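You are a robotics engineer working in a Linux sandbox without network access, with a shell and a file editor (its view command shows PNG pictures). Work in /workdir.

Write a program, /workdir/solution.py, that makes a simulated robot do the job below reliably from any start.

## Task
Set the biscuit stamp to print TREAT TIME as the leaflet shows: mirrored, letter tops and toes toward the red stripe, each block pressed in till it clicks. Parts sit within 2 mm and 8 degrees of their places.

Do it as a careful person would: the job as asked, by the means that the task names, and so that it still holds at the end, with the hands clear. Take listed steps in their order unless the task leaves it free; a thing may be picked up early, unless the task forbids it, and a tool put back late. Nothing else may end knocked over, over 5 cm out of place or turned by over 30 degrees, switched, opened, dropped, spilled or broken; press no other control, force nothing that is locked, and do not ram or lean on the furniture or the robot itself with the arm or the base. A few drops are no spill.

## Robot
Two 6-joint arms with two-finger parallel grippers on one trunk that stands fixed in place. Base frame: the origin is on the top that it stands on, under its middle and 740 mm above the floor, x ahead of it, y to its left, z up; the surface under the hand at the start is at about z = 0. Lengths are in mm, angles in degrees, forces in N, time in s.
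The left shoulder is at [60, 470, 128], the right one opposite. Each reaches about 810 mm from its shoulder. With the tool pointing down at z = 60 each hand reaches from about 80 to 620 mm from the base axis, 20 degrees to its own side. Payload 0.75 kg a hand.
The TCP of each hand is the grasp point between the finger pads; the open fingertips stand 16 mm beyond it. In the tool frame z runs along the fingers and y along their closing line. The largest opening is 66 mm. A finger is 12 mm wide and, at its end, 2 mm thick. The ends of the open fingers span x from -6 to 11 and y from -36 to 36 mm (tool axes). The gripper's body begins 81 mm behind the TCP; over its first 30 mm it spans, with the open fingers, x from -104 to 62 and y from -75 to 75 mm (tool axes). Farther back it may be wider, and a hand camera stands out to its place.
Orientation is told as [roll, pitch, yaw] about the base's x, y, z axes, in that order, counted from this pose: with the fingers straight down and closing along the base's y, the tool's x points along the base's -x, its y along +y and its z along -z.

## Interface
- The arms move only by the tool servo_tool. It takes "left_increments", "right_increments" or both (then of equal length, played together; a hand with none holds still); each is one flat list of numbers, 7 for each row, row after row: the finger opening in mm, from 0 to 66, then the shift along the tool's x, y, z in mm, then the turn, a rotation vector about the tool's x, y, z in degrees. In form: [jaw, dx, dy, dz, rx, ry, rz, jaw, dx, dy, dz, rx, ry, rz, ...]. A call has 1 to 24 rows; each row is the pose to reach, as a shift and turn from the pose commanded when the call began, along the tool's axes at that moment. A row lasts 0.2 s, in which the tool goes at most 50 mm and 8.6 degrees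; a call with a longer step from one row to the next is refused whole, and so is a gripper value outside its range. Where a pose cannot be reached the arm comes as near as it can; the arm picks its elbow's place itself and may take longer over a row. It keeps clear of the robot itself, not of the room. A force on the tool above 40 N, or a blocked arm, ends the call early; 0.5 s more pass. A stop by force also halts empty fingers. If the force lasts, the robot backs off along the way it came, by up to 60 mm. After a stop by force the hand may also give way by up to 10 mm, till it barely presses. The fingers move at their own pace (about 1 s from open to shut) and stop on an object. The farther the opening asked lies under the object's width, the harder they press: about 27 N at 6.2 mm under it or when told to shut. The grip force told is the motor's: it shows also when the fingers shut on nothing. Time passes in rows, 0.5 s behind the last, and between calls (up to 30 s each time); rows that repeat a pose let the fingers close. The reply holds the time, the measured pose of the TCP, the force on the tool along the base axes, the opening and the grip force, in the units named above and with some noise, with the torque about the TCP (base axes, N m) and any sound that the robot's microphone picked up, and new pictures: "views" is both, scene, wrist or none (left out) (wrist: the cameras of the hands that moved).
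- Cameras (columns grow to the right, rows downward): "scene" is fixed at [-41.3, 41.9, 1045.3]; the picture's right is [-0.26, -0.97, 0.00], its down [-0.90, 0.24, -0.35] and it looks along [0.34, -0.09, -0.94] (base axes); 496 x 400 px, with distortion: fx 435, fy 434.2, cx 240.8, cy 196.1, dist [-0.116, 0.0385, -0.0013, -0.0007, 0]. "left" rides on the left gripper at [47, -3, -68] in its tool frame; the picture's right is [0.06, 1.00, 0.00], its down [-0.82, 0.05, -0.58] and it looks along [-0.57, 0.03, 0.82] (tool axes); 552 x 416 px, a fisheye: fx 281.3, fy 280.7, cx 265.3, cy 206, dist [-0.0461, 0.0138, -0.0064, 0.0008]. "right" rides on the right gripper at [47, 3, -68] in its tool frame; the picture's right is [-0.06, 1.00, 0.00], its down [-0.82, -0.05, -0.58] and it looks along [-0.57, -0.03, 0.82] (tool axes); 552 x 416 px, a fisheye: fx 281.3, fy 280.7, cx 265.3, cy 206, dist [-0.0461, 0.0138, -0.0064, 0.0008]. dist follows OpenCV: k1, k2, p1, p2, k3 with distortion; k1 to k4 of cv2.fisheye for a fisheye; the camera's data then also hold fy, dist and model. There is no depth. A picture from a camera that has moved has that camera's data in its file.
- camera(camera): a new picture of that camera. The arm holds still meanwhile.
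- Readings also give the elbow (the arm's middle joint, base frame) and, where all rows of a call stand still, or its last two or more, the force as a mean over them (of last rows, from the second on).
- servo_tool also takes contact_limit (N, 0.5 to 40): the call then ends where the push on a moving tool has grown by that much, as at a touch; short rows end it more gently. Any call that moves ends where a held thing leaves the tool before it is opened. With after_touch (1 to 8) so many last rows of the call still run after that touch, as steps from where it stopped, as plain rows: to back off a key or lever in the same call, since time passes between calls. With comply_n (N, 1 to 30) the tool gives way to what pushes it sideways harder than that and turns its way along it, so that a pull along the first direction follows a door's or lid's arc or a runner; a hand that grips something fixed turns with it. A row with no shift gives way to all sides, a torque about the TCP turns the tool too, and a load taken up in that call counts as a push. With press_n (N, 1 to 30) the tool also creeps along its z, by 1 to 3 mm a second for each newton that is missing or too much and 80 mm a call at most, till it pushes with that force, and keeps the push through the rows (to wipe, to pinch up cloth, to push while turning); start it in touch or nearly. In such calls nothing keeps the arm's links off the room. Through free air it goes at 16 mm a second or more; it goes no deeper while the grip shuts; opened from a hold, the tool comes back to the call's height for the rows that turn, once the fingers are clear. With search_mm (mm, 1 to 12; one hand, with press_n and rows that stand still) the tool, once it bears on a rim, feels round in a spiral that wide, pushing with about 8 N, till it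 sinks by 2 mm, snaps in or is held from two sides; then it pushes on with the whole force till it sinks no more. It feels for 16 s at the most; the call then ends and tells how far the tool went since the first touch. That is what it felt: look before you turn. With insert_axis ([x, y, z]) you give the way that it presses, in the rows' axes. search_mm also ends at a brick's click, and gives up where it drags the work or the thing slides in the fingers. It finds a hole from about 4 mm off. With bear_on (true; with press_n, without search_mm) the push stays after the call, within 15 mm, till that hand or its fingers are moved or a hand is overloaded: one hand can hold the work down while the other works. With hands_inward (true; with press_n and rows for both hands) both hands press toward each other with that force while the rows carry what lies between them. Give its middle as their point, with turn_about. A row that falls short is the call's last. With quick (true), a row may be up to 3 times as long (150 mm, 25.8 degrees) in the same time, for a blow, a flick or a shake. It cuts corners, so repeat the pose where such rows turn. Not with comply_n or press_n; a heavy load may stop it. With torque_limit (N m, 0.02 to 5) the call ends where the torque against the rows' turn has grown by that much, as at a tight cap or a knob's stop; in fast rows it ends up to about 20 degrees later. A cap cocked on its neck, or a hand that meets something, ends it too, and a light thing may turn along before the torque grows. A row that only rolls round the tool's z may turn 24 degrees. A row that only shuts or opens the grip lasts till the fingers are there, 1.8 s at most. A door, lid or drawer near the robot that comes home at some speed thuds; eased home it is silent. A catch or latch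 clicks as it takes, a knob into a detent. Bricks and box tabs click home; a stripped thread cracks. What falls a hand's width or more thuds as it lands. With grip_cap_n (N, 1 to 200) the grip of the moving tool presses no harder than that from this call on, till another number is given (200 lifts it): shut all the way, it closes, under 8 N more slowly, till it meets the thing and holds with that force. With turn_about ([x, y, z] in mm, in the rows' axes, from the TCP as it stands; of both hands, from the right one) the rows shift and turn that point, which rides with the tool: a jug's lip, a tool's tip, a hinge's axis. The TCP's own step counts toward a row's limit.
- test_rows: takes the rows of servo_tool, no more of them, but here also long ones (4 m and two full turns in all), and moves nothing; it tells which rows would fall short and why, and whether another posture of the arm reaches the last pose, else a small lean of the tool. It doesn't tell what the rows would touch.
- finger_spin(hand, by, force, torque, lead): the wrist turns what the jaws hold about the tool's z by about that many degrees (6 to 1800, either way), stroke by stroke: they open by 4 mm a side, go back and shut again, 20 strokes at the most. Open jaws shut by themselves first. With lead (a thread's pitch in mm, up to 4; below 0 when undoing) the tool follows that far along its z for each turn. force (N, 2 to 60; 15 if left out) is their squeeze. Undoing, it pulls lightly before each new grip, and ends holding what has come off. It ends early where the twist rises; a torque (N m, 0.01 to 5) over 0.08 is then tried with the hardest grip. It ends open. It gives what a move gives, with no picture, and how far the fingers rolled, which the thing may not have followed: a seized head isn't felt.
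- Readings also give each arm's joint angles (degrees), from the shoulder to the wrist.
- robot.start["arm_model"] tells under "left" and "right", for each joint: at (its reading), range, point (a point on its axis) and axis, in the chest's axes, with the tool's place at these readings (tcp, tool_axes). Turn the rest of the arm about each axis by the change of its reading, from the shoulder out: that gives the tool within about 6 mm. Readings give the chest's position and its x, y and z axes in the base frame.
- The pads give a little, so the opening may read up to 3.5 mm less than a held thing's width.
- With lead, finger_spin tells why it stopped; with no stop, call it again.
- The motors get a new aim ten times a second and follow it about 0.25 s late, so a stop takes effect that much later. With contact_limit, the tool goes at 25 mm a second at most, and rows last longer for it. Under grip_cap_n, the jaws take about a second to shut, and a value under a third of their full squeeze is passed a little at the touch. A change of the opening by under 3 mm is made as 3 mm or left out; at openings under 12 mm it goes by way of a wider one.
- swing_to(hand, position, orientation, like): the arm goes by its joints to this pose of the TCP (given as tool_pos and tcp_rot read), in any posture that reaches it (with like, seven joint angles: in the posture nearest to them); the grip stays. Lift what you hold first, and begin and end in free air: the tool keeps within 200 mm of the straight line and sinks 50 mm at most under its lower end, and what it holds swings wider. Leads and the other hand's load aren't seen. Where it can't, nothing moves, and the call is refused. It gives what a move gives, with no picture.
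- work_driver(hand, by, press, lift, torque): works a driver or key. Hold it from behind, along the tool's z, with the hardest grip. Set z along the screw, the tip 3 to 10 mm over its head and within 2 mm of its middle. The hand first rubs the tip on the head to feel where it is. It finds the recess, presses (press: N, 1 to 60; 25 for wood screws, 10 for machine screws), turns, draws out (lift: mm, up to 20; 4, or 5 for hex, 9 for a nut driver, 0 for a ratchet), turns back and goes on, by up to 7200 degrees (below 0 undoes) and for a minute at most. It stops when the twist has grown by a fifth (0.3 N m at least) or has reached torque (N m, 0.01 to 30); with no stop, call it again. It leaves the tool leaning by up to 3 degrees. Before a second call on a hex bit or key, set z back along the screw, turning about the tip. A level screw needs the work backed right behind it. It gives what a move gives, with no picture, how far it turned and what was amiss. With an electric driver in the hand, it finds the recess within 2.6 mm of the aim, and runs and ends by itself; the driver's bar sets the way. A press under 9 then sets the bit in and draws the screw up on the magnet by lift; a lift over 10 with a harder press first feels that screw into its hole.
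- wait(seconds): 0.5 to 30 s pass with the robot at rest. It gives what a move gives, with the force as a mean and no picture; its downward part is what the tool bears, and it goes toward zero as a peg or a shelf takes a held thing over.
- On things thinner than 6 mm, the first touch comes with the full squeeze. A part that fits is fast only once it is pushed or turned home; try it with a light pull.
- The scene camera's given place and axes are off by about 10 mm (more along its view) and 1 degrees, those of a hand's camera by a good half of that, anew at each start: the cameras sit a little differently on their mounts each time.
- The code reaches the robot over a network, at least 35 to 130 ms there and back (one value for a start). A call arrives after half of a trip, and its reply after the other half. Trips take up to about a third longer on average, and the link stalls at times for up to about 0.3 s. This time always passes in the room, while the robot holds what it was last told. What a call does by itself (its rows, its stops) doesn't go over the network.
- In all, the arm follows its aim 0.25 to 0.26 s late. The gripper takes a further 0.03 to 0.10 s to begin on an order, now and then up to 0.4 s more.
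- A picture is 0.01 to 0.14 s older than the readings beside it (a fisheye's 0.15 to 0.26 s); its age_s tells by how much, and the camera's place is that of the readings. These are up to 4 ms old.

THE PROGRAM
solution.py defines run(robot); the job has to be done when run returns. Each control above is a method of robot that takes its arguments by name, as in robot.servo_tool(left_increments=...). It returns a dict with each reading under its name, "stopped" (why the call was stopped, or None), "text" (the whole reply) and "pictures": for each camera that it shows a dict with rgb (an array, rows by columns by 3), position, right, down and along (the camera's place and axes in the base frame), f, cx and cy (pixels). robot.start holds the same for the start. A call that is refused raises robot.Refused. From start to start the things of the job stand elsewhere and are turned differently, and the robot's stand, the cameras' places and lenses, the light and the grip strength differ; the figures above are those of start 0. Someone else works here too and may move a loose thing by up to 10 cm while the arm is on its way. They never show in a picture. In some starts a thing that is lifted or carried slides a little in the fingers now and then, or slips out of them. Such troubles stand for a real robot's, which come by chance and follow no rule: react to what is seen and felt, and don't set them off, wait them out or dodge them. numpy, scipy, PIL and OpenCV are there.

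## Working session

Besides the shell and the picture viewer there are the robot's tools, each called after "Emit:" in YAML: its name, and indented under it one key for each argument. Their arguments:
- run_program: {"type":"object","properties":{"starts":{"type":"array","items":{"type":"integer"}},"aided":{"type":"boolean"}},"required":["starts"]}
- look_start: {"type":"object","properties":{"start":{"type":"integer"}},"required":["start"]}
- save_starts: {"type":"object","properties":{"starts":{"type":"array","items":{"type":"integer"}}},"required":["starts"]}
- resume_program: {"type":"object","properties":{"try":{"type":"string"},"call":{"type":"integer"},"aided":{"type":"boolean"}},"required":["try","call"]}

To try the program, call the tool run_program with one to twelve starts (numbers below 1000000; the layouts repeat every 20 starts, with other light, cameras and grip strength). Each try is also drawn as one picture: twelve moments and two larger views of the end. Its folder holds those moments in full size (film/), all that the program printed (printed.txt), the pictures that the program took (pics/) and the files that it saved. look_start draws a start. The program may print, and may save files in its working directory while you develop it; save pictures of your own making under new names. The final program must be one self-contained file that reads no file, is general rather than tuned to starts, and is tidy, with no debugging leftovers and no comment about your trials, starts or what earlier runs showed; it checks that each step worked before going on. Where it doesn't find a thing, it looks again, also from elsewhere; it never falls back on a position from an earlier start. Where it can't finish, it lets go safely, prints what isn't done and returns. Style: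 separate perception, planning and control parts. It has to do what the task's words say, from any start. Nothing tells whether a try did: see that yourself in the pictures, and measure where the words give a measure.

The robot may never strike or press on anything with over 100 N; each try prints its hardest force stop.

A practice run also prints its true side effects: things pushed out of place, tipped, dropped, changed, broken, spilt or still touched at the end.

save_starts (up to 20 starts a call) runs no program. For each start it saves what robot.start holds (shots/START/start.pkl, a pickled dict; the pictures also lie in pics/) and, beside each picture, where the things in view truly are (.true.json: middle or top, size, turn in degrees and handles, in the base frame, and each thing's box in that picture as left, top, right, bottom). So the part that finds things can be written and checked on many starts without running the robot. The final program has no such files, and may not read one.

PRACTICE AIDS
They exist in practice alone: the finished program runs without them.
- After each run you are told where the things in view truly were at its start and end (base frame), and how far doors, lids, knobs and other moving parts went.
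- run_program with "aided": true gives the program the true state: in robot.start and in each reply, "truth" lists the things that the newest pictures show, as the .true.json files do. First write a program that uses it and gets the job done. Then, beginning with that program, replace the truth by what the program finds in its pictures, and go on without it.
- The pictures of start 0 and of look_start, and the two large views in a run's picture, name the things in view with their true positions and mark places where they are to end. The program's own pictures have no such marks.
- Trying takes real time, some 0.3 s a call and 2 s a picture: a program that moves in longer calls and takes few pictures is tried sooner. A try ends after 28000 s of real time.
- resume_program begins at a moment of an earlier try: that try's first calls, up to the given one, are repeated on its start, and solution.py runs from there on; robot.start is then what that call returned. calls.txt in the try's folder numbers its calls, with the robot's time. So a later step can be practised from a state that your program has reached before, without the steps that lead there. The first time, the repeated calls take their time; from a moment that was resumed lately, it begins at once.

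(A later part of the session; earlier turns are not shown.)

```bash
cd /workdir && cat src/h_kin.py src/i_paths.py src/j_plan.py
```

```text
# =============================================================================
# The arm's model and its calibration
# =============================================================================

JOINTS = [0, 1, 3, 4, 5, 6]     # the third of the seven readings is a joint that this arm doesn't have


class Kinematics:
    """A waist, a shoulder, an elbow and a wrist of three joints whose axes meet.  Takes stacks of postures too."""

    def __init__(self, start, hand):
        model = start["arm_model"][hand]
        chest = pose(start["chest position"], nearest_rotation(np.array(start["chest axes"], float).T))
        self.limits = np.array(model["range"], float)[JOINTS]
        self._refer(np.array(model["at"], float)[JOINTS], carry(chest, np.array(model["point"])[JOINTS]),
                    unit(np.array(model["axis"], float)[JOINTS] @ chest[:3, :3].T),
                    chest @ pose(model["tcp"], nearest_rotation(np.array(model["tool_axes"], float).T)))
        straight = self.at * [0, 1, 1, 0, 0, 0]
        tool, points, axes = self.chain(straight)
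        self._refer(straight, points, axes, tool)
        self.shoulder = self.points[1]

    def _refer(self, at, points, axes, tool):
        self.at, self.points, self.axes, self.tool = at, points, axes, tool
        self._cross = np.array([np.cross(np.eye(3), axis) for axis in axes])

    def _turns(self, joints):
        angles = np.radians(joints - self.at)[..., None, None]
        return np.eye(3) + np.sin(angles) * self._cross + (1 - np.cos(angles)) * (self._cross @ self._cross)

    def chain(self, joints):
        """The tool's pose, and a point on each joint's axis with that axis."""
        turns, rotation, shift, points, axes = self._turns(joints), np.eye(3), np.zeros(joints.shape[:-1] + (3,)), [], []
        for j in range(6):
            points.append(rotation @ self.points[j] + shift)
            rotation = rotation @ turns[..., j, :, :]
            axes.append(rotation @ self.axes[j])
            shift = points[j] - rotation @ self.points[j]
        return pose(shift, rotation) @ self.tool, np.stack(points, -2), np.stack(axes, -2)

    def forward(self, joints):
        return self.chain(np.asarray(joints, float))[0]

    def linearise(self, joints, target):
        """The Jacobian at these joint angles and what is left to go to the target, in base axes."""
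        tool, points, axes = self.chain(joints)
        gap = np.r_[target[:3, 3] - tool[:3, 3], turn_vector(target[:3, :3] @ tool[:3, :3].T)]
        return np.vstack([np.radians(np.cross(axes, tool[:3, 3] - points)).T, axes.T]), gap

    def posture(self, target):
        """Joint angles for a pose, with the elbow up and the wrist bent down; NaN where it is out of reach."""
        def rise(vector):
            return np.arctan2(vector[..., 2], np.hypot(vector[..., 0], vector[..., 1]))

        upper, lower, span = self.points[2] - self.shoulder, self.points[4] - self.points[2], self.points[4] - self.shoulder
        a, b = np.linalg.norm(upper), np.linalg.norm(lower)
        wrist = target[..., :3, :] @ np.r_[carry(inverse(self.tool), self.points[4]), 1] - self.shoulder
        c = np.linalg.norm(wrist, axis=-1)
        c = np.where((c > abs(a - b) + 1) & (c < a + b), c, np.nan)
        at_shoulder, at_elbow = np.arccos((a * a + c * c - b * b) / (2 * a * c)), np.arccos((a * a + b * b - c * c) / (2 * a * b))
        lift = np.arctan2(upper[2], upper @ unit(span * [1, 1, 0]))
        down = np.sign(self.axes[1:3] @ np.cross(Z, span))
        joints = np.zeros(c.shape + (6,)) + self.at
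        joints[..., 0] = wrap((heading(wrist) - heading(span)) * self.axes[0, 2])
        joints[..., 1] += down[0] * np.degrees(lift - rise(wrist) - at_shoulder)
        joints[..., 2] += down[1] * np.degrees(np.arccos(-upper @ lower / (a * b)) - at_elbow)
        turns = self._turns(joints)
        forearm = turns[..., 0, :, :] @ turns[..., 1, :, :] @ turns[..., 2, :, :]
        basis = nearest_rotation(np.c_[self.axes[3], self.axes[4], np.cross(self.axes[3], self.axes[4])])
        m = basis.T @ np.swapaxes(forearm, -1, -2) @ target[..., :3, :3] @ self.tool[:3, :3].T @ basis
        joints[..., 3] = np.degrees(np.arctan2(m[..., 1, 0], -m[..., 2, 0]))
        joints[..., 4] = np.degrees(np.arccos(np.clip(m[..., 0, 0], -1, 1)))
        joints[..., 5] = np.degrees(np.arctan2(m[..., 0, 1], m[..., 0, 2])) * np.sign(self.axes[5] @ self.axes[3])
        return joints

    def room(self, joints):
        """Degrees left to the nearest joint limit, to the stretched elbow or to the straight wrist."""
        low = np.maximum(self.limits[:, 0], [-180, -180, 26, -115, 20, -180])
        high = np.minimum(self.limits[:, 1], [180, 180, 180, 115, 180, 180])
        return np.nan_to_num(np.minimum(joints - low, high - joints).min(-1), nan=-90.0)


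class Calibration:
    """Offsets of the joints' readings and of the camera's mount, fitted to views of the bar."""

    SPREAD = np.r_[[2.5] * 6, [0.7] * 3]
    SLACK = np.diag(np.r_[[0.5] * 3, [0.12] * 3] ** 2)

    def __init__(self, kinematics, mount):
        self.kinematics, self.seen_mount = kinematics, mount
        self.values, self.views = np.zeros(9), []

    @property
    def offsets(self):
        return self.values[:6]

    def mount(self, values=None):
        """The mount's error is a turn about the finger ends, whose place in the picture is known."""
        values = self.values if values is None else values
        return pose(FINGER_END, turn(values[6:])) @ pose(-FINGER_END) @ self.seen_mount

    def camera(self, joints, values=None):
        values = self.values if values is None else values
        return self.kinematics.forward(joints + values[:6]) @ self.mount(values)

    def add(self, joints, fit):
        covariance = 6 * np.linalg.inv(fit.information + 1e-3 * np.eye(6)) + self.SLACK
        self.views.append((joints, fit.frame, np.linalg.cholesky(np.linalg.inv(covariance)).T))

    def residuals(self, values, bar):
        misses = [weight @ untwist(inverse(self.camera(joints, values) @ seen) @ bar)
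                  for joints, seen, weight in self.views]
        return np.concatenate(misses + [values / self.SPREAD])


def level_pose(x, y, yaw, height=BAR_TOP):
    return pose([x, y, height], turn(yaw * Z))


def calibrate(calibrations, bar):
    """Fit both arms' calibrations and the bar's pose together; returns that pose."""
    def residuals(values):
        frame = level_pose(*values[:3])
        return np.concatenate([calibration.residuals(part, frame)
                               for calibration, part in zip(calibrations, values[3:].reshape(-1, 9))])

    first = np.concatenate([[bar[0, 3], bar[1, 3], heading(bar[:3, 0])]] + [c.values for c in calibrations])
    values = least_squares(residuals, first, loss="soft_l1", f_scale=2.0, max_nfev=12).x
    for calibration, part in zip(calibrations, values[3:].reshape(-1, 9)):
        calibration.values = part
    return level_pose(*values[:3])


# =============================================================================
# Planning
# =============================================================================

# Sections through a finger (z, x from, x to, y from, y to; y counted from its pad) and boxes of the hand's body.
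FINGER_SECTIONS = ((16, -1.6, 8.7, 0, 2), (6, -5.5, 11, 0, 6), (-7, -11, 14, 1, 12), (-21, -19, 19, 2, 20),
                   (-34, -27, 26, 3, 29), (-50, -25, 23, 4, 30), (-68, -25, 23, 4, 30))
HAND_BOXES = (((-38, -75, -100), (28, 75, -76)), ((30, -12, -92), (62, 12, -76)), ((40, -10, -76), (54, 10, -66)),
              ((-104, -26, -135), (-55, 26, -81)), ((-42, -42, -228), (42, 42, -128)))
BODY_MARGIN, FOREARM_RADIUS = 6.0, 40.0


def lattice(low, high, spacing):
    """Points on the surface of a box."""
    axes = [np.linspace(a, b, int(np.ceil((b - a) / spacing)) + 1) for a, b in zip(low, high)]
    points = np.array(list(itertools.product(*axes)))
    return points[(np.isclose(points, low) | np.isclose(points, high)).any(1)]


FINGER_POINTS = np.vstack([lattice((x0, y0, z), (x1, y1, z), 15) for z, x0, x1, y0, y1 in FINGER_SECTIONS])
BODY_POINTS = np.vstack([lattice(low, high, 22 if high[2] > -90 else 45) for low, high in HAND_BOXES])


class World:
    """What is known of the room: the bar, the board, the loose blocks and the pockets that are filled."""

    def __init__(self, shoulders):
        self.bar = self.board = None
        self.blocks, self.filled = [], set()
        # The robot's own stand, as (x, y, radius, top).
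        self.posts = np.array([(0, 0, 26, 1200), (0, 0, 54, 75)] + [
            (x + ahead, y, radius, top) for x, y, _ in shoulders
            for ahead, radius, top in ((0, 106, 20), (0, 62, 170), (-140, 80, 80))], np.float32)

    def boxes(self, blocks):
        """Obstacles as (frame, low corner, high corner)."""
        boxes = [(pose(), (-2000, -2000, -200), (2000, 2000, 0))]
        if self.board is not None:
            boxes += [(self.board, *box) for box in (BOARD, CRADLE, BEHIND_BOARD)]
            boxes += [(self.board @ LEAFLET_FACE, (-600, 0, 0), (600, 200, 310)), (self.bar, *BAR)]
            boxes += [(self.bar @ seat(index), *BLOCK) for index in self.filled]
        return boxes + [(block.frame, *BLOCK) if block.sure else (pose(block.position), (-20, -20, -12), (20, 20, 18))
                        for block in blocks]

    def distances(self, points, blocks):
        """From each point to the nearest obstacle, with these loose blocks; below 0 inside one."""
        frames, low, high = (np.array(part, np.float32) for part in zip(*self.boxes(blocks)))
        rotations = frames[:, :3, :3]
        middles = np.einsum("ki,kij->kj", frames[:, :3, 3], rotations) + (low + high) / 2
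        flat = points.reshape(-1, 3).T.astype(np.float32)
        local = rotations.transpose(2, 0, 1).reshape(-1, 3) @ flat
        beyond = np.abs(local.reshape(3, len(frames), -1) - middles.T[..., None]) - (high - low).T[..., None] / 2
        gaps = np.sqrt((np.maximum(beyond, 0) ** 2).sum(0)) + np.minimum(beyond.max(0), 0)
        x, y, radius, top = self.posts.T[..., None]
        posts = np.maximum(np.hypot(flat[0] - x, flat[1] - y) - radius, flat[2] - top)
        return np.minimum(gaps.min(0), posts.min(0)).reshape(points.shape[:-1])

    def clearance(self, kinematics, joints, opening, ignore=None, load=None):
        """How far the hand, its load (a pose in the tool frame) and the forearm stay from everything."""
        tools, pivots, _ = kinematics.chain(np.atleast_2d(joints))
        finger = FINGER_POINTS + opening / 2 * Y
        near = np.vstack([finger, finger * [1, -1, 1]] + ([] if load is None else [carry(load, lattice(*BLOCK, 13))]))
        shares = np.linspace(0, 1, 9)[:, None]
        forearm = pivots[:, 2:3] * shares + pivots[:, 4:5] * (1 - shares)
        points = np.concatenate([carry(tools, np.vstack([near, BODY_POINTS])), forearm], 1)
        margins = np.r_[[0] * len(near), [BODY_MARGIN] * len(BODY_POINTS), [FOREARM_RADIUS] * len(shares)]
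        return (self.distances(points, [block for block in self.blocks if block is not ignore]) - margins).min(1)

    def free_spots(self, ignore=None):
        """Places on the board where a block can be set down, and how far each is from other things."""
        spots = np.array(list(itertools.product(np.arange(-280, 281, 20), np.arange(-85, 186, 15), [BOARD[1][2]])))
        gaps = np.linalg.norm(np.maximum(np.abs(spots[:, :2]) - CRADLE[1][:2], 0), axis=1) + 20
        spots = carry(self.board, spots)
        for block in self.blocks:
            if block is not ignore:
                gaps = np.minimum(gaps, np.linalg.norm((spots - block.position)[:, :2], axis=1))
        return spots[gaps > 48], gaps[gaps > 48]

    def levels(self, position):
        """Heights that a block at this place may rest on, the likeliest first."""
        inside = np.min(np.r_[carry(inverse(self.board), position) - BOARD[0],
                              BOARD[1] - carry(inverse(self.board), position)][[0, 1, 3, 4]])
        return [BOARD_TOP] if inside > 25 else [0.0] if inside < -25 else [BOARD_TOP, 0.0][::1 if inside > 0 else -1]


def sweep(kinematics, postures, step):
    """Joint angles from posture to posture, at most `step` mm and 7 degrees of the tool apart."""
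    path = [postures[0]]
    for goal in postures[1:]:
        tools = kinematics.forward(np.linspace(path[-1], goal, 9))
        pace = max(max(distance(a, b) / step, angle_between(a, b) / 7.0) for a, b in zip(tools, tools[1:]))
        if pace > 1e-3:
            path += list(np.linspace(path[-1], goal, int(np.ceil(8 * pace)) + 1)[1:])
    return np.array(path if len(path) > 1 else 2 * path)


def route(world, kinematics, start, goal, opening, load=None):
    """The lowest way between two postures that keeps well clear of everything, else a slower, narrow one, or None."""
    def detours(joints):
        tool = kinematics.forward(joints)
        inward = unit((kinematics.shoulder - tool[:3, 3]) * [1, 1, 0])
        options = [(0, joints)]
        for up, back in ((25, 0), (25, 20), (55, 0), (55, 45), (100, 0), (50, 120), (110, 110), (110, 220)):
            posture = kinematics.posture(shifted(tool, up * Z + back * inward))
            posture[5] = joints[5] + wrap(posture[5] - joints[5])
            if kinematics.room(posture) > 0:
                options.append((up + 0.5 * back, posture))
        return options

    ways = []
    for (_, first), (_, last) in sorted(itertools.product(detours(start), detours(goal)),
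                                        key=lambda pair: pair[0][0] + pair[1][0]):
        path = sweep(kinematics, [start, first, last, goal], 20.0)
        gaps = world.clearance(kinematics, path, opening, load=load)
        rows = np.arange(len(path))
        needed = np.minimum(18.0, np.minimum(gaps[0] + 2.0 * rows, gaps[-1] + 2.0 * rows[::-1]) - 2.0)
        if (gaps >= needed).all():
            return sweep(kinematics, [start, first, last, goal], 38.0)[1:]
        if gaps.min() >= min(8.0, gaps[0] - 1, gaps[-1] - 1):
            ways.append(((needed - gaps).max(), path))
    return min(ways, key=lambda way: way[0])[1][1:] if ways else None


LOOK_AT = np.array([10.0, 0.0, 72.0])     # a place in the tool frame that the hand camera sees well


def viewpoints(world, arms, position, farther=0.0):
    """(arm, posture) from which a hand camera sees a place from near, the best first."""
    options, others = [], [block for block in world.blocks if np.linalg.norm(block.position - position) > 25]
    for arm in arms:
        for lean, cost in ((-15, 0), (0, 15), (15, 40), (30, 70)):
            tools = np.array([tool_pose(position, yaw, lean) for yaw in range(-180, 180, 20)]) @ pose(-LOOK_AT - farther * Z)
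            postures = arm.kinematics.posture(tools)
            room = arm.kinematics.room(postures)
            costs = cost + 0.25 * np.abs(postures - arm.true_joints).max(1) + 2 * np.maximum(0, 20 - room) \
                + 0.3 * np.linalg.norm(position - arm.kinematics.shoulder)
            options += [(costs[i], arm, postures[i], tools[i]) for i in np.flatnonzero(room > 3)]
    for _, arm, posture, tool in sorted(options, key=lambda option: option[0]):
        sight = np.linspace(position, carry(tool, arm.calibration.seen_mount[:3, 3]), 12)[3:]
        if world.clearance(arm.kinematics, posture, OPEN)[0] > 12 and world.distances(sight, others).min() > 3:
            yield arm, posture


# ---- taking and setting down --------------------------------------------------
#
# The hand can't lean far enough to put a lying block straight into the bar.  So it takes the block
# with a lean one way, sets it down upright with a lean the other way, and takes it again from above.
# A block that is out of reach for that is first carried to a better place.

HOLD = np.array([3.5, 0.0, 13.0])     # the middle of a gripped block in the tool frame
HOVER, ABOVE_SEAT = 28.0, 30.0        # heights from which the hand looks and goes straight down
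LEANS = (0, -20, 20, -40, 32, -48)
TIPS_NEEDED = {"upright": 0, "flat": 1, "on edge": 1, "inverted": 2}


class Grasp:
    """An arm's hold on a block: that one's pose in the tool frame and its width between the pads."""

    def __init__(self, arm, hold, width, tight=False):
        self.arm, self.hold, self.width, self.tight = arm, hold, width, tight
        self.opening, self.margin = (width + 8, 2.0) if tight else (width + 16, 4.0)

    def tool(self, frame):
        return frame @ inverse(self.hold)


def grasps(arms, frame, tight=False):
    """The ways to take a resting block; the tight ones open less and reach less deep."""
    for axis, sign, lean in itertools.product(np.flatnonzero(np.abs(frame[2, :3]) < 0.5), (1, -1), LEANS):
        middle = frame[:3, 3] + frame[:3, axis] * (BLOCK[0] + BLOCK[1])[axis] / 2 + 3 * tight * Z
        tool = tool_pose(middle, heading(sign * frame[:3, axis]) - 90, lean) @ pose(-HOLD)
        for arm in arms:
            yield Grasp(arm, inverse(tool) @ frame, (BLOCK[1] - BLOCK[0])[axis], tight)


def releases(hold):
    """Poses of the tool, at yaw 0, in which a block held so touches down at the origin and comes to rest."""
    for up in np.vstack([hold[:3, :3].T, -hold[:3, :3].T]):
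        needed = np.degrees(np.arctan2(up[0], -up[2]))
        for lean in {np.clip(needed, -40, 32), np.clip(needed, -48, 40)}:
            if abs(up[1]) < 0.3 and abs(lean - needed) < 12:
                tool = tool_pose((0, 0, 0), 0, lean)
                lowest = min(carry(tool @ hold, box_corners(*box))[:, 2].min() for box in (HEAD, FOOT, GLYPH))
                yield shifted(tool, -np.r_[(tool @ hold)[:2, 3], lowest])


def effort(arm, tools, since):
    """A cost for poses of the tool: far from a posture and near the arm's limits is dear, out of reach endless."""
    postures = arm.kinematics.posture(tools)
    room = np.minimum(arm.kinematics.room(postures), arm.kinematics.room(arm.kinematics.posture(shifted(tools, HOVER * Z))))
    return np.where(room > 4, 0.2 * np.abs(postures - since).max(-1) + 3 * np.maximum(0, 20 - room), np.inf)


def has_room(world, grasp, tools, block):
    """Whether the open hand fits at these poses, which lie just over the ground, and on its way down to them."""
    kinematics = grasp.arm.kinematics
    return np.all([world.clearance(kinematics, kinematics.posture(shifted(tools, up * Z)), grasp.opening, block)
                   > grasp.margin for up in (3, HOVER)], 0)


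def plan_pocket(world, grasp, glyph):
    """The pocket's number and the block's pose there (bar frame) for a block held so, or None."""
    arm, (x, _, z), options = grasp.arm, grasp.hold[:3, 3] - HOLD, []
    if abs(grasp.hold[1, 1]) < 0.9 or grasp.hold[2, 2] > -0.992 or abs(x) > 3.5 or not -3 < z < 5:
        return None
    for index in set(range(len(ROW))) - world.filled:
        if glyph in (ROW[index], None):
            for place in (seat(index), seat(index) @ HALF_TURN)[:1 + (glyph in SYMMETRIC or glyph is None)]:
                neighbours = len(world.filled & {index - 1, index + 1})
                options.append((effort(arm, grasp.tool(world.bar @ place), arm.true_joints) + 10 * neighbours ** 2, index, place))
    cost, *best = min(options, key=lambda option: option[0], default=[np.inf])
    return best if cost < np.inf else None


def advances(world, grasp, frame, glyph):
    """Whether a block taken so can go into the bar or be tipped."""
    tips = TIPS_NEEDED[rest_of(frame)]
    if not tips:
        return plan_pocket(world, grasp, glyph) is not None
    return any(TIPS_NEEDED[rest_of(tool @ grasp.hold)] < tips for tool in releases(grasp.hold))


class SetDown:
    def __init__(self, cost, tool, frame, onward):
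        self.cost, self.tool, self.frame, self.onward = cost, tool, frame, onward


def plan_set_down(world, arms, grasp, block, tool_now):
    """Where to set a held block down so that it is tipped as far as can be and easy to take again, or None."""
    arm, options = grasp.arm, []
    spots, gaps = world.free_spots(block)
    spins = np.array([turn(yaw * Z) for yaw in range(0, 360, 20)])
    places = pose(spots[:, None], spins).reshape(-1, 4, 4)
    away = np.linalg.norm(spots - tool_now[:3, 3], axis=1) + np.linalg.norm(spots - world.bar[:3, 3], axis=1)
    base = np.repeat(np.maximum(0, 70 - gaps) + 0.1 * away, len(spins))
    for release in releases(grasp.hold):
        rest = rest_of(release @ grasp.hold)
        resting = pose(RESTS[rest][1] * Z, levelled(release @ grasp.hold)[:3, :3])
        costs = base + effort(arm, places @ release, arm.kinematics.posture(tool_now)) + 1000 * TIPS_NEEDED[rest] \
            + 2 * angle_between(resting, release @ grasp.hold)
        chosen = np.flatnonzero(costs < np.inf)
        tools, frames, costs = places[chosen] @ release, places[chosen] @ resting, costs[chosen]
        onward = [other for other in grasps(arms, resting) if advances(world, other, resting, block.glyph)]
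        efforts = np.array([effort(other.arm, other.tool(frames), other.arm.kinematics.posture(tools) if other.arm is arm
                                   else other.arm.true_joints) for other in onward]).reshape(len(onward), len(chosen))
        for part in np.array_split(np.argsort(costs + efforts.min(0, initial=400))[:600], 20):
            part = part[has_room(world, grasp, tools[part], block)] if len(part) else part
            extra = np.full(len(part), 400.0)
            for other, row in zip(onward, efforts[:, part]):
                reached = np.flatnonzero(row < extra)
                if len(reached):
                    reached = reached[has_room(world, other, other.tool(frames[part[reached]]), block)]
                    extra[reached] = row[reached]
            options += [SetDown(costs[i] + more, tools[i], frames[i], more < 400) for i, more in zip(part, extra)]
            if (extra < 400).any():
                break
    return min(options, key=lambda option: option.cost, default=None)


def plan_grasp(world, arms, blocks):
    """The next block and the grasp on it: one that brings it nearer to the bar, else one that carries it to a better place."""
    options = []
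    for block, tight in itertools.product(blocks, (False, True)):
        for grasp in grasps(arms, block.frame, tight):
            tool = grasp.tool(block.frame)
            cost = effort(grasp.arm, tool, grasp.arm.true_joints)
            if cost < np.inf:
                direct = not tight and advances(world, grasp, block.frame, block.glyph)
                cost += 600 * TIPS_NEEDED[rest_of(block.frame)] + 700 * block.failures + 300 * (not direct) + 900 * tight \
                    + 100 * (abs(grasp.hold[1, 2]) > 0.5) + 60 * (1 + tool[2, 2]) + 40 * (tool[2, 0] > 0.1) \
                    + 250 * sum(angle_between(tool, earlier) < 10 for earlier in block.missed)
                options.append((cost, block, grasp, tool, direct))
    for _, block, grasp, tool, direct in sorted(options, key=lambda option: option[0]):
        if has_room(world, grasp, tool, block)[0]:
            if direct and rest_of(block.frame) == "upright":
                return block, grasp
            plan = plan_set_down(world, arms, grasp, block, tool)
            if plan and (plan.onward or TIPS_NEEDED[rest_of(plan.frame)] < TIPS_NEEDED[rest_of(block.frame)]):
                return block, grasp
    return None
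```

```bash
cd /workdir && cat dev/trace.py dev/calls.py dev/ld.py dev/common.py dbg.py; ls runs | tail -20
```

```text
import pickle as _pk, time as _tm, os as _os
_S=dict(t=0,n=0,cpu=_tm.process_time())
def lp(*a):
    with open('out.txt','a') as f: print(f"{_S['t']:.0f}",*[np.round(x,2) if isinstance(x,(np.ndarray,float,np.floating)) else x for x in a],file=f)
def dump(tag,obj):
    with open('trace.pkl','ab') as f: _pk.dump((tag,obj),f)
def _shot(tag,p,frame,text):
    _os.makedirs('dbg',exist_ok=True); r=70; s=2
    fr=inverse(p.frame)@frame; c=np.clip(np.rint(p.project(fr[:3,3])).astype(int),0,p.size-1)
    im=cv2.copyMakeBorder(np.clip(p.rgb[...,::-1],0,255).astype(np.uint8),r,r,r,r,0)[c[1]:c[1]+2*r,c[0]:c[0]+2*r]
    im=cv2.resize(im,None,fx=s,fy=s,interpolation=cv2.INTER_CUBIC); ol,cr=BLOCK_EDGES.seen_from(fr); px=p.project(carry(fr,BLOCK_EDGES.points))
    for m,col in((ol,(0,255,0)),(cr,(255,0,0))):
        for u in px[m]: cv2.circle(im,tuple(int(v) for v in np.rint(((u-c+r+.5)*s-.5)*8)),5,col,-1,cv2.LINE_AA,3)
    cv2.putText(im,f"{_S['t']:.0f} {tag} {text}",(2,12),0,.42,(0,255,255)); _S['k']=_S.get('k',0)+1
    cv2.imwrite(f"dbg/{_S['k']:04d}_{tag}.jpg",im)
def _pack(o):
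    return {k:v for k,v in o.__dict__.items() if k!='sighted'}
def trace(kind,*a):
    if kind=='call':
        arm,aims,opt=a; _S['t']=arm.reply['t']
        r={k:v for k,v in arm.reply.items() if k not in('pictures','truth')}
        dump('call',dict(hand=arm.hand,aims=np.array(aims),opt=opt,reply=r,joints=arm.joints,cal=arm.calibration.values,mount=arm.calibration.seen_mount,pics=list(arm.reply.get('pictures',{}))))
        if r['stopped'] or r.get('heard'): lp('   !',r['stopped'],r.get('heard'),r.get(f'the {arm.hand} tool went since the first touch',''))
    elif kind=='start': dump('start',{k:v if k!='pictures' else {h:dict(d,rgb=np.zeros((4,4,3))) for h,d in v.items()} for k,v in a[0].items()})
    elif kind=='state':
        j=a[0]; w=j.world
        arms=[dict({k:v for k,v in m.__dict__.items() if k not in('robot','reply','kinematics','calibration')},cal=(m.calibration.values,m.calibration.seen_mount)) for m in j.arms]
        dump('state',dict(t=_S['t'],arms=arms,world={k:v for k,v in w.__dict__.items() if k!='blocks'},blocks=[_pack(b) for b in w.blocks],held=j.held and _pack(j.held),
            grasp=j.grasp and (j.arms.index(j.grasp.arm),j.grasp.hold,j.grasp.width,j.grasp.tight),unparked=[j.arms.index(m) for m in j.unparked],rest={k:v for k,v in j.__dict__.items() if k not in('robot','arms','world','held','grasp','unparked')}))
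        lp('--',len(w.filled),'set',sum(b.sure for b in w.blocks),'sure',sum(not b.sure for b in w.blocks),'unsure','held' if j.held else '','cpu',round(_tm.process_time()-_S['cpu']))
    elif kind=='glyph':
        p,b,found=a; e=unit((inverse(b.frame)@p.frame)[:3,3])
        if e[2]>.55: lp('  glyph',found,[(round(float(x),2),n,int(t)) for x,n,t in getattr(read_glyph,'matches',[])[:2]],'e',e[2])
    elif kind=='identify':
        p,f,spot=a; lp('  identify',spot[:2],rest_of(f.frame),f.frame[:3,3],f.rating,'whole',shows_whole(p,f.frame[:3,3])); _shot('id',p,f.frame,f'{rest_of(f.frame)} {f.rating:.2f}')
    elif kind=='refit':
        p,f,fr=a; lp('  refit',f.frame[:3,3],'moved',f.frame[:3,3]-fr[:3,3],angle_between(f.frame,fr),'rating',f.rating,f.support); _shot('refit',p,f.frame,f'{f.rating:.2f} {f.support:.2f}')
    elif kind=='held':
        p,f,h=a; lp('  held',f.frame[:3,3],'moved',f.frame[:3,3]-h[:3,3],turn_vector(f.frame[:3,:3]@h[:3,:3].T),'rating',f.rating,f.support); _shot('held',p,p.tool@f.frame,f'{f.rating:.2f} {f.support:.2f}')
    elif kind=='bar':
        p,f,b=a; lp('  bar',untwist(inverse(b)@p.frame@f.frame),f.support,f.count)
    elif kind=='seat':
        p,fr,i,found,cl=a; lp('SEAT',i,ROW[i],found,[(round(float(x),2),n,int(t)) for x,n,t in getattr(read_glyph,'matches',[])[:2]],'clicked',cl); _shot('seat',p,fr,f'{i} {found} {cl}')
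    elif kind=='at':
        m,T=a; lp('  at',m.tool[:3,3]-T[:3,3],angle_between(m.tool,T),'F',m.force,'op',m.opening,m.reply[m.hand+'_grasp_force'])
    elif kind=='plan':
        b,g=a; T=g.tool(b.frame); lp('PLAN',g.arm.hand,rest_of(b.frame),b.glyph,b.position,'width',g.width,'lean',round(np.degrees(np.arcsin(T[2,0]))),'yaw',round(heading(T[:3,1])-90),'fail',b.failures)
    elif kind=='setdown':
        s=a[0]; lp(' SETDOWN',rest_of(s.frame),s.frame[:3,3],'lean',round(np.degrees(np.arcsin(s.tool[2,0]))),'yaw',round(heading(s.tool[:3,1])-90),'onward',s.onward,'cost',s.cost)
    else: lp(kind,*a)
np.set_printoptions(precision=2,suppress=True,linewidth=170)
def restore(robot,run,t):
    L=[]
    with open(f'/workdir/runs/{run}/trace.pkl','rb') as f:
        while True:
            try: L.append(_pk.load(f))
            except EOFError: break
    d=min((o for k,o in L if k=='state'),key=lambda o:abs(o['t']-t))
    class R: start=[o for k,o in L if k=='start'][0]
    dump('start',R.start)
    j=Job(R); j.robot=robot
    def blk(b):
        o=Block(b['frame']); o.__dict__.update(b); return o
    for m,s in zip(j.arms,d['arms']):
        m.calibration.values,m.calibration.seen_mount=s.pop('cal'); m.__dict__.update(s); m.robot=robot
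    j.world.__dict__.update(d['world']); j.world.blocks=[blk(b) for b in d['blocks']]; j.held=d['held'] and blk(d['held'])
    j.grasp=d['grasp'] and Grasp(j.arms[d['grasp'][0]],*d['grasp'][1:]); j.unparked=[j.arms[i] for i in d['unparked']]; j.__dict__.update(d['rest']); _S['t']=d['t']
    return j
exec(open('/workdir/dev/ld.py').read())
run,t0,t1=sys.argv[1],float(sys.argv[2]),float(sys.argv[3])
L=load_trace(run); st=[d for t,d in L if t=='start'][0]; K={h:Kinematics(st,h) for h in('left','right')}
for t,d in L:
    if t=='call' and t0<=d['reply']['t']<=t1:
        h=d['hand'];r=d['reply'];k=K[h]
        print(r['t'],h[0],len(d['aims']),'aim',k.forward(d['aims'][-1]+d['cal'][:6])[:3,3].round(1),'is',k.forward(d['joints']+d['cal'][:6])[:3,3].round(1),'trail',(d['aims'][-1]-d['joints']).round(1),'F',np.array(r[h+'_force']),'op',r[h+'_opening'],{a:b for a,b in d['opt'].items() if a!='insert_axis'},r.get('heard') or '',(r['stopped'] or '')[16:70])
exec(open('/workdir/dev/common.py').read())
import os
def load_trace(run):
    L=[]
    with open(f'/workdir/runs/{run}/trace.pkl','rb') as f:
        while True:
            try: L.append(pickle.load(f))
            except EOFError: break
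    return L
def run_pics(run,final=True):
    """pictures of a run with the calibrated frames"""
    L=load_trace(run); s=int(run.split('start')[1].split('_')[0])
    st=start(s) if s<20 else [d for t,d in L if t=='start'][0]
    calls=[d for t,d in L if t=='call' and d['pics']]
    out=[]
    for h in('left','right'):
        fs=sorted(glob.glob(f'/workdir/runs/{run}/pics/*_{h}.png'),key=lambda f:int(os.path.basename(f).split('_')[0]))[1:]
        cs=[c for c in calls if h in c['pics']]
        k=Kinematics(st,h)
        for f,c in zip(fs,cs):
            cal=Calibration(k,(cs[-1] if final else c)['mount']); cal.values=(cs[-1] if final else c)['cal']
            p=loadpic(f); p.name=os.path.basename(f)[:-4]; p.hand=h; p.joints=c['joints']; p.frame=cal.camera(p.joints); p.tool=k.forward(p.joints+cal.offsets); p.opening=c['reply'][h+'_opening']; p.call=c; p.mount=cal.mount()
            cover_fingers(p,cal.mount(),p.opening); out.append(p)
    return sorted(out,key=lambda p:int(p.name.split('_')[0]))
def crop(p,centre,r,s):
    c=np.rint(centre).astype(int); im=cv2.copyMakeBorder(bgr(p),r,r,r,r,0)
    c=np.clip(c,0,p.size-1)
    return cv2.resize(im[c[1]:c[1]+2*r,c[0]:c[0]+2*r],None,fx=s,fy=s,interpolation=cv2.INTER_CUBIC),c-r
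import sys,glob,pickle,json,time
for f in sorted(glob.glob('/workdir/src/*.py'))+['/workdir/dev/trace.py']:
    exec(compile(open(f).read(),f,'exec'))
def trace(*a): pass
def dump(*a): pass
def loadpic(f):
    d=json.load(open(f[:-4]+'.json')); d['rgb']=cv2.imread(f)[...,::-1].copy(); return Picture(d)
def bgr(p): return np.ascontiguousarray(np.clip(p.rgb[...,::-1],0,255).astype(np.uint8))
def grid(ims,cols):
    ims=list(ims)
    while len(ims)%cols: ims.append(ims[0]*0)
    return np.vstack([np.hstack(ims[i:i+cols]) for i in range(0,len(ims),cols)])
def dots(im,px,s=1,col=(0,255,0),off=(0,0)):
    for u in px:
        if abs(u).max()<5000: cv2.circle(im,tuple(np.rint(((u-off+.5)*s-.5)*8).astype(int)),6,col,-1,cv2.LINE_AA,3)
def toolT(o,h):
    r=o[h+'_tcp_rot'];return pose(o[h+'_tool_pos'],turn(r[2]*Z)@turn(r[1]*Y)@turn(r[0]*X)@FINGERS_DOWN)
def start(s): return pickle.load(open(f'/workdir/shots/{s}/start.pkl','rb'))
import sys,cv2,glob,numpy as np
# usage: dbg.py out cols files...
fs=sys.argv[3:];cols=int(sys.argv[2]);ims=[cv2.imread(f) for f in fs]
while len(ims)%cols: ims.append(ims[0]*0)
im=np.vstack([np.hstack(ims[i:i+cols]) for i in range(0,len(ims),cols)])
cv2.imwrite(sys.argv[1],im)
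003_start0
004_start0
005_start0
005_start1
005_start5
006_start0
007_start0
008_start0
009_start0
010_start1
010_start10
010_start13
010_start2
010_start4
010_start6
010_start7
010_start9
011_start0
011_start1
011_start2
```

```bash
cd /workdir && grep -n "SEAT" runs/011_start*/out.txt; sed -n 1,140p runs/011_start1/out.txt | cut -c1-170 | tail -100
```

```text
runs/011_start1/out.txt:85:227 SEAT 4 T ('T', False) [(0.92, 'T', 0), (0.81, 'I', 0)] clicked True
runs/011_start1/out.txt:130:300 SEAT 8 E ('E', False) [(0.81, 'E', 0), (0.37, 'R', 0)] clicked True
runs/011_start2/out.txt:90:213 SEAT 1 E ('E', False) [(0.8, 'E', 0), (0.44, 'R', 0)] clicked True
runs/011_start2/out.txt:156:310 SEAT 5 bone ('bone', False) [(0.96, 'bone', 0), (0.51, 'T', 1)] clicked True
runs/011_start2/out.txt:191:389 SEAT 7 A ('A', False) [(0.92, 'A', 0), (0.45, 'bone', 0)] clicked True
runs/011_start2/out.txt:238:483 SEAT 2 M ('M', False) [(0.93, 'M', 0), (0.74, 'M', 1)] clicked True
133   identify [ 307.7  -375.78] flat [ 332.23 -372.77    8.48] -0.37 whole False
133   identify [ 265.2  -343.28] flat [ 257.54 -345.3    21.38] 0.89 whole True
133   identify [ 305.2  -328.28] flat [ 295.62 -331.26   22.29] 0.69 whole True
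133 -- 0 set 8 sure 5 unsure  cpu 13
137   identify [ 366.4  -372.14] inverted [ 376.29 -370.09   10.29] -0.05 whole False
137   identify [ 301.4  -329.64] flat [ 295.8  -330.66   22.01] 0.93 whole True
137 -- 0 set 9 sure 4 unsure  cpu 14
141   identify [403.14 -41.53] flat [402.98 -47.63  19.69] 0.92 whole True
141   identify [398.14  15.97] flat [394.2   12.36  19.84] 0.79 whole True
141 -- 0 set 11 sure 2 unsure  cpu 15
150   identify [404.32 102.33] flat [404.44 108.27  21.66] 0.96 whole True
150 -- 0 set 12 sure 1 unsure  cpu 15
150 PLAN left flat None [394.2   12.36  19.84] width 24.0 lean -40 yaw -25 fail 0
154   refit [394.66  12.87  20.94] moved [0.45 0.51 1.1 ] 0.66 rating 0.89 0.86
154   glyph None [(0.71, 'T', 0), (0.65, 'I', 0)] e 0.83
154   identify [443.33  14.82] flat [468.85  12.65  19.4 ] 0.04 whole False
154   identify [430.83  42.32] on edge [472.22  39.7   11.91] -0.33 whole False
158   at [ 0.96 -0.24 -0.5 ] 0.31 F [ 1.8 -1.7  2.5] op 40.0 0.1
159   at [ 0.41  0.02 -1.38] 0.53 F [-2.6  5.   0.1] op 22.8 33.0
161 -- 0 set 11 sure 0 unsure held cpu 17
162   held [ 1.61  0.49 12.42] moved [-1.2   0.49  0.69] [ 0.01  0.21 -0.22] rating 1.39 0.7
162   glyph ('T', False) [(0.79, 'T', 0), (0.64, 'I', 0)] e 0.95
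162  SETDOWN upright [358.44  11.54  26.5 ] lean 40 yaw 60 onward True cost 66.71
169   held [ 2.4   0.34 11.85] moved [ 0.78 -0.15 -0.58] [ 0.04 -1.52  0.05] rating 1.96 0.99
169   glyph ('T', False) [(0.93, 'T', 0), (0.76, 'I', 0)] e 0.94
169   identify [364.71  32.47] flat [361.12  22.97  20.5 ] -1.0 whole False
169   identify [284.71  64.97] on edge [285.2   73.01  24.  ] -1.0 whole False
169   identify [424.71  77.47] on edge [434.95  85.44  24.  ] -0.58 whole False
172   at [-0.06 -0.95 -0.02] 0.12 F [ 1.6 -0.8  2.5] op 22.8 32.9
175 -- 0 set 12 sure 0 unsure  cpu 19
175 PLAN left upright T [358.38  10.59  26.5 ] width 24.0 lean 0 yaw 60 fail 0
179   refit [359.49  12.3   26.93] moved [1.12 1.71 0.43] 0.94 rating 0.98 1.0
179   glyph ('T', False) [(0.94, 'T', 0), (0.79, 'I', 0)] e 0.9
184   at [-0.47 -1.45  0.03] 0.24 F [ 4.5 -5.   1.8] op 39.8 0.1
185   at [-0.21 -1.06 -0.06] 0.3 F [ 5.  -6.7  5.6] op 22.8 32.9
186 -- 0 set 11 sure 0 unsure held cpu 20
187   held [ 2.37  0.36 12.92] moved [-0.08  0.36 -0.03] [0.08 0.78 0.17] rating 1.96 0.99
187   glyph ('T', False) [(0.91, 'T', 0), (0.77, 'I', 0)] e 0.85
194   held [ 2.16  0.55 13.39] moved [-0.21  0.2   0.46] [-0.07  0.11  0.19] rating 1.43 0.77
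194   glyph ('T', False) [(0.9, 'T', 0), (0.75, 'I', 0)] e 0.85
194   bar [ 0.16  0.2  -0.18  0.55 -0.04 -0.07] 1.0 297
197   at [-1.23  2.87 -3.24] 0.5 F [-1.9  6.  -0.5] op 22.8 33.0
201   at [-0.27  0.04 -0.69] 0.37 F [ 1.5 -3.9 -1.1] op 22.8 33.0
203   at [-0.14  0.47 -0.78] 0.42 F [-1.5  2.9  0.6] op 22.8 33.0
204   at [ 0.03  0.2  -1.8 ] 0.07 F [  4.7 -10.1   3.8] op 22.8 33.3
222   at [1.71 1.   1.25] 3.1 F [ -5.6 -18.4   9.9] op 22.8 32.8
224    ! None snap 
224   at [ 1.37  0.68 -0.4 ] 4.76 F [-10.   -2.7  34. ] op 23.0 33.4
227   bar [-0.9   3.97  2.07 -5.45 -0.03 -0.01] 0.94 309
227 SEAT 4 T ('T', False) [(0.92, 'T', 0), (0.81, 'I', 0)] clicked True
227 -- 1 set 11 sure 0 unsure  cpu 21
227 PLAN right flat None [ 295.8  -330.66   22.01] width 24.0 lean -40 yaw -4 fail 0
239   refit [ 296.01 -330.16   21.89] moved [ 0.21  0.5  -0.12] 0.65 rating 0.79 0.89
239   glyph None [(0.52, 'R', 0), (0.52, 'E', 1)] e 0.79
243   at [-0.6  -0.05 -0.35] 0.54 F [ 0.7  2.6 -2.4] op 40.0 0.1
244   at [-0.08 -1.29 -0.13] 0.54 F [-2.5 -1.4 -0.1] op 22.8 33.1
246 -- 1 set 10 sure 0 unsure held cpu 22
246   held [-0.29  0.37 11.96] moved [-3.62  0.37 -0.95] [ 0.37  1.01 -0.45] rating 1.13 0.57
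246   glyph None [(0.44, 'bone', 0), (0.34, 'I', 0)] e 0.94
246  SETDOWN upright [ 283.94 -248.6    26.5 ] lean 40 yaw 0 onward True cost 70.41
253   held [ 2.83  0.16 14.06] moved [ 3.11 -0.21  2.1 ] [-0.08 -2.44  0.31] rating 1.57 0.81
253   glyph ('E', False) [(0.85, 'E', 0), (0.43, 'R', 0)] e 0.91
253   identify [ 270.96 -190.92] on edge [ 272.27 -187.3    24.03] -0.3 whole False
253 -- 1 set 10 sure 0 unsure held cpu 24
254   held [ 2.88  0.18 13.9 ] moved [ 0.06  0.01 -0.16] [-0.07  0.12  0.14] rating 1.61 0.82
254   glyph ('E', False) [(0.85, 'E', 0), (0.43, 'R', 0)] e 0.91
254  SETDOWN upright [ 283.94 -248.6    26.5 ] lean 40 yaw 0 onward True cost 54.85
256   held [ 2.9   0.18 13.83] moved [ 0.01  0.01 -0.07] [-0.05 -0.17  0.02] rating 1.54 0.82
256   glyph ('E', False) [(0.85, 'E', 0), (0.42, 'R', 0)] e 0.91
256   identify [ 271.86 -190.67] flat [ 271.67 -196.79   20.46] -0.3 whole False
259   at [0.64 0.22 0.39] 0.34 F [ 0.1 -0.7  2.4] op 22.8 33.4
262 -- 1 set 11 sure 0 unsure  cpu 24
262 PLAN right flat None [ 144.52 -239.33   22.63] width 24.0 lean -40 yaw -134 fail 0
272   refit [ 145.12 -239.1    20.88] moved [ 0.6   0.23 -1.76] 0.51 rating 0.85 1.0
272   glyph ('A', False) [(0.95, 'A', 0), (0.47, 'bone', 0)] e 0.79
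272 -- 1 set 11 sure 0 unsure  cpu 25
272 PLAN right upright E [ 284.58 -248.38   26.5 ] width 24.0 lean 0 yaw -180 fail 1
277   refit [ 288.04 -248.52   27.69] moved [ 3.45 -0.15  1.19] 0.5 rating 0.98 1.0
277   glyph ('E', False) [(0.81, 'E', 0), (0.48, 'R', 0)] e 0.94
279   at [-0.8   0.12  0.96] 0.4 F [1.5 0.2 2.7] op 39.8 0.0
280   at [-1.2   0.01  0.8 ] 0.42 F [ 0.9 -0.3 -0.6] op 22.8 32.8
282 -- 1 set 10 sure 0 unsure held cpu 26
283   held [ 3.93  0.17 14.34] moved [-0.79  0.17  0.54] [ 0.27 -0.01  0.16] rating 1.79 0.9
283   glyph ('E', False) [(0.84, 'E', 0), (0.38, 'R', 0)] e 0.9
287   held [ 3.65  0.02 14.62] moved [-0.29 -0.16  0.27] [0.11 0.85 0.13] rating 1.21 0.63
287   glyph ('E', False) [(0.83, 'E', 0), (0.37, 'R', 0)] e 0.89
287   bar [-0.6   1.22 -0.18 -0.8  -0.07 -0.07] 0.99 243
290   at [ 0.16  0.03 -0.05] 0.32 F [ 0.5  1.  -4.2] op 22.8 32.7
291   at [ 0.21  0.05 -0.16] 0.25 F [-0.2  1.5  2.6] op 22.8 33.3
293   at [ 0.35 -0.33  0.05] 0.3 F [ 0.7  0.3 -2.4] op 22.8 33.6
294   at [-0.44 -0.03 -0.19] 0.19 F [0.1 2.  2.5] op 22.8 32.9
296    ! stopped in row 2 (right hand): it sank and bears again, or is held from two sides; the commanded pose is now the measured one snap [0.2, 0.0, -1.0]
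296   at [-0.25  0.26  0.  ] 0.41 F [0.9 1.  3.6] op 22.8 33.4
300   bar [-0.77  1.04 -0.14 -0.48 -0.03 -0.05] 0.93 264
300 SEAT 8 E ('E', False) [(0.81, 'E', 0), (0.37, 'R', 0)] clicked True
300 -- 2 set 10 sure 0 unsure  cpu 27
300 PLAN right flat None [ 257.54 -345.3    21.38] width 24.0 lean 32 yaw -125 fail 0
310 TROUBLE the right arm didn't arrive
311 -- 2 set 10 sure 0 unsure  cpu 28
311 PLAN right flat None [ 288.26 -162.9    21.14] width 24.0 lean 0 yaw -3 fail 0
```

View /workdir/start0/pics/000_scene.png

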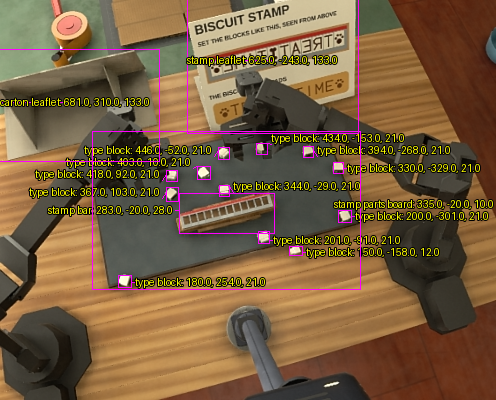

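```bash
cd /workdir && python dev/calls.py 011_start1 200 228 | cut -c1-260; echo; python dev/calls.py 011_start1 291 301| cut -c1-260; echo;  python dev/calls.py 011_start2 190 214| cut -c1-260; grep -n -B12 "SEAT" runs/011_start2/out.txt | grep -E "at |!|SEAT|bar" | cut -c1-200
```

```text
200.7 l 2 aim [233.7 -45.4  89.7] is [232.9 -43.8  82. ] trail [-0.  -0.8 -0.1 -0.  -0.3 -0. ] F [ 1.5 -3.9 -1.1] op 22.8 {}  
201.9 l 3 aim [233.1 -43.7  72.3] is [233.5 -44.9  75.8] trail [-0.  -0.   0.7  0.  -0.5 -0.2] F [ 1.5 -7.2  2. ] op 22.8 {}  
202.9 l 2 aim [232.3 -41.3  64.4] is [233.  -43.3  72.9] trail [-0.   0.6  0.6  0.  -0.3 -0.2] F [-1.5  2.9  0.6] op 22.8 {}  
204.1 l 3 aim [232.9 -43.   64.2] is [233.2 -43.6  64.9] trail [ 0.  -0.   0.2  0.  -0.1 -0.1] F [  4.7 -10.1   3.8] op 22.8 {}  
221.6 l 2 aim [232.9 -43.   63.7] is [234.9 -42.8  65. ] trail [ 0.7  2.  -3.4 -1.4  3.8  2.6] F [ -5.6 -18.4   9.9] op 22.8 {'press_n': 22, 'search_mm': 3}  
223.8 l 8 aim [234.9 -42.8  65. ] is [234.5 -43.1  63.3] trail [ 0.1  1.  -2.2 -0.4  2.6  1.1] F [-10.   -2.7  34. ] op 23.0 {'press_n': 30} snap 
225.2 l 3 aim [234.5 -43.1  63.3] is [241.1 -41.7  59.7] trail [ 0.7 -0.2 -0.3 -0.   0.7  0.9] F [-9.3 -2.  26.1] op 41.1 {}  
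226.6 l 4 aim [242.5 -42.4  96.3] is [246.4 -33.4  62.6] trail [ 0.7 -2.5 -1.8 -0.   0.9  1.5] F [-10.6   5.2   1.8] op 41.1 {}  
227.4 l 1 aim [242.  -40.2  82.8] is [246.6 -33.3  62.7] trail [ 0.8 -1.4 -1.3 -0.1  0.7  0.6] F [-10.7   4.4   2. ] op 41.1 {'views': 'wrist'}  

291.9 r 3 aim [ 234.2 -111.6   68.3] is [ 236.4 -110.1   75.3] trail [ 0.1  0.7  0.4  0.1 -0.2  0. ] F [1.2 1.1 2.2] op 22.8 {}  
293.0 r 2 aim [ 234.5 -109.4   75.1] is [ 235.4 -110.    75.1] trail [-0.   0.  -0.1  0.5  0.  -0.3] F [ 0.7  0.3 -2.4] op 22.8 {}  
294.2 r 3 aim [ 234.1 -111.8   61.3] is [ 234.6 -109.7   67.8] trail [-0.1  0.7  0.3  0.1 -0.2 -0.2] F [0.1 2.  2.5] op 22.8 {}  
296.2 r 2 aim [ 233.9 -111.8   61.2] is [ 234.8 -109.4   65. ] trail [-0.2  0.6 -0.1  0.3  0.7 -0.3] F [0.9 1.  3.6] op 22.8 {'press_n': 22, 'search_mm': 3} snap  (right hand): it sank and bears again, or is held fro
297.6 r 3 aim [ 234.8 -109.4   65. ] is [ 234.4 -109.2   65. ] trail [ 0.1 -0.  -0.  -0.3  0.   0.2] F [0.3 1.2 0. ] op 39.8 {}  
299.1 r 4 aim [ 235.8 -108.    99.9] is [ 234.  -110.3   90.7] trail [ 0.1 -0.9 -0.5 -0.4  0.2  0.3] F [ 0.1  1.1 -3.5] op 39.8 {}  
299.9 r 1 aim [ 235.4 -108.2   99. ] is [ 234.  -110.4   91.2] trail [ 0.1 -0.8 -0.5 -0.3  0.1  0.2] F [-0.3  2.  -3.9] op 39.8 {'views': 'wrist'}  

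190.2 l 3 aim [228.  112.6  62.8] is [229.9 110.3  69.6] trail [ 0.   0.6  0.6  0.2 -0.4 -0.2] F [-0.5  1.2  6.3] op 22.8 {}  
207.6 l 2 aim [228.  112.5  63.3] is [230.4 109.8  64.9] trail [ 0.2  0.1  0.2 -0.2  0.7  0.8] F [-5.7  8.9 13.7] op 22.8 {'press_n': 22, 'search_mm': 3}  
209.1 l 8 aim [230.4 109.8  64.9] is [230.6 109.6  63.6] trail [ 0.1 -0.2 -0.1 -0.1  0.2 -0.4] F [-0.2  1.6 -0.1] op 22.8 {'press_n': 30} snap  (left hand): the force on the tool passed its limit a
210.5 l 3 aim [230.6 109.6  63.6] is [230.8 109.7  63.6] trail [-0.   0.   0.   0.1  0.   0. ] F [-0.3 -0.2  0.3] op 39.8 {}  
211.9 l 4 aim [231.7 107.7  97.6] is [230.2 111.   88.5] trail [ 0.  -0.8 -0.8  0.   0.3 -0.3] F [-0.1 -0.5 -4.1] op 39.8 {}  
212.8 l 1 aim [231.5 108.2  96.5] is [230.3 110.8  88.8] trail [-0.  -0.6 -0.7 -0.   0.3 -0.3] F [ 1.1 -0.9 -4.4] op 39.8 {'views': 'wrist'}  
81-183   bar [-0.09  0.37  0.31  0.48 -0.13 -0.01] 0.99 330
82-184   at [-0.06 -0.02  0.36] 0.18 F [-0.1 -0.9  3.4] op 22.8 32.8
83-188   at [-0.2   0.49 -0.23] 0.41 F [-1.2  4.2 -1. ] op 22.8 32.4
84-189   at [ 0.36 -0.07 -0.74] 0.33 F [ 1.3 -0.9  2.6] op 22.8 33.0
85-190   at [ 0.11 -0.28  1.49] 0.14 F [-0.5  1.2  6.3] op 22.8 32.6
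86-208   at [ 0.67 -0.78 -0.19] 0.72 F [-5.7  8.9 13.7] op 22.8 33.1
87-209    ! stopped in row 5 (left hand): the force on the tool passed its limit at 41 N (the readings are from after the stop); the commanded pose is now the measured one snap 
88-209   at [ 0.83 -0.97 -1.54] 0.58 F [-0.2  1.6 -0.1] op 22.8 32.8
89-213   bar [-0.03  0.65  0.42 -0.33  0.03 -0.05] 0.96 375
90:213 SEAT 1 E ('E', False) [(0.8, 'E', 0), (0.44, 'R', 0)] clicked True
148-293   bar [ 0.35  0.37 -0.29  0.83 -0.01 -0.09] 1.0 128
149-296   at [-0.29 -0.24  1.13] 0.32 F [ 4.4 12.1  0.1] op 22.8 33.1
150-299   at [1.34 0.16 1.42] 0.21 F [1.7 5.7 1.1] op 22.8 33.6
151-302   at [-0.39 -0.09 -0.84] 0.21 F [2.2 4.7 0.1] op 22.8 32.8
152-303   at [ 0.06 -0.23 -0.16] 0.21 F [0.3 1.6 2.7] op 22.8 33.1
153-306    ! stopped in row 2 (right hand): it sank and bears again, or is held from two sides; the commanded pose is now the measured one snap [-0.3, 0.2, -1.0]
154-306   at [-0.06 -0.12  0.79] 0.7 F [2.  5.7 3.5] op 22.8 33.0
155-310   bar [ 0.24  0.5  -0.36  0.89  0.05 -0.01] 0.98 179
156:310 SEAT 5 bone ('bone', False) [(0.96, 'bone', 0), (0.51, 'T', 1)] clicked True
182-354   bar [ 0.2   0.04  0.04 -0.13  0.08 -0.05] 0.98 150
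183-358   at [ 0.86 -0.35  0.45] 0.31 F [-2.  -3.6 -1.9] op 22.8 33.2
184-361   at [ 0.25 -0.33  0.11] 0.1 F [ 0.2  0.  -1.1] op 22.8 33.3
185-364   at [ 0.4  -0.    0.09] 0.19 F [ 0.9  1.3 -0.2] op 22.8 32.7
186-366   at [-0.59 -0.15  0.4 ] 0.26 F [0.8 1.1 2.7] op 22.8 32.4
187-383   at [-2.08 -0.06  0.85] 2.84 F [11.1  3.7 10.2] op 22.8 32.9
188-385    ! None snap 
189-385   at [-1.83  0.16 -0.61] 3.09 F [ 5.7 -9.5 30.9] op 23.0 33.5
190-389   bar [ 0.01 -4.28  2.53  7.51 -0.07 -0.04] 0.93 172
191:389 SEAT 7 A ('A', False) [(0.92, 'A', 0), (0.45, 'bone', 0)] clicked True
229-454   bar [ 1.46 -0.41 -0.55  0.34  0.11  0.44] 0.98 107
230-454   at [0.29 0.26 0.15] 0.19 F [-0.3  1.1  2.6] op 22.8 32.8
231-456   at [0.46 0.33 0.33] 0.08 F [ 0.8 -1.1  2.6] op 22.8 32.4
232-459   at [ 0.49 -0.9   1.42] 0.42 F [ 1.  -1.5  2.1] op 22.8 33.0
233-460   at [ 0.42 -0.04 -0.21] 0.34 F [ 0.5 -0.1  2.1] op 22.8 33.1
234-477   at [ 0.6  -0.54  0.87] 0.27 F [-5.7  9.7 11.9] op 22.8 33.0
235-480    ! None snap 
236-480   at [ 1.01 -0.93 -1.17] 0.63 F [-7.3 14.  29.4] op 22.8 33.1
237-483   bar [ 1.66  0.35 -0.44  0.04  0.25  0.03] 0.92 100
238:483 SEAT 2 M ('M', False) [(0.93, 'M', 0), (0.74, 'M', 1)] clicked True
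```

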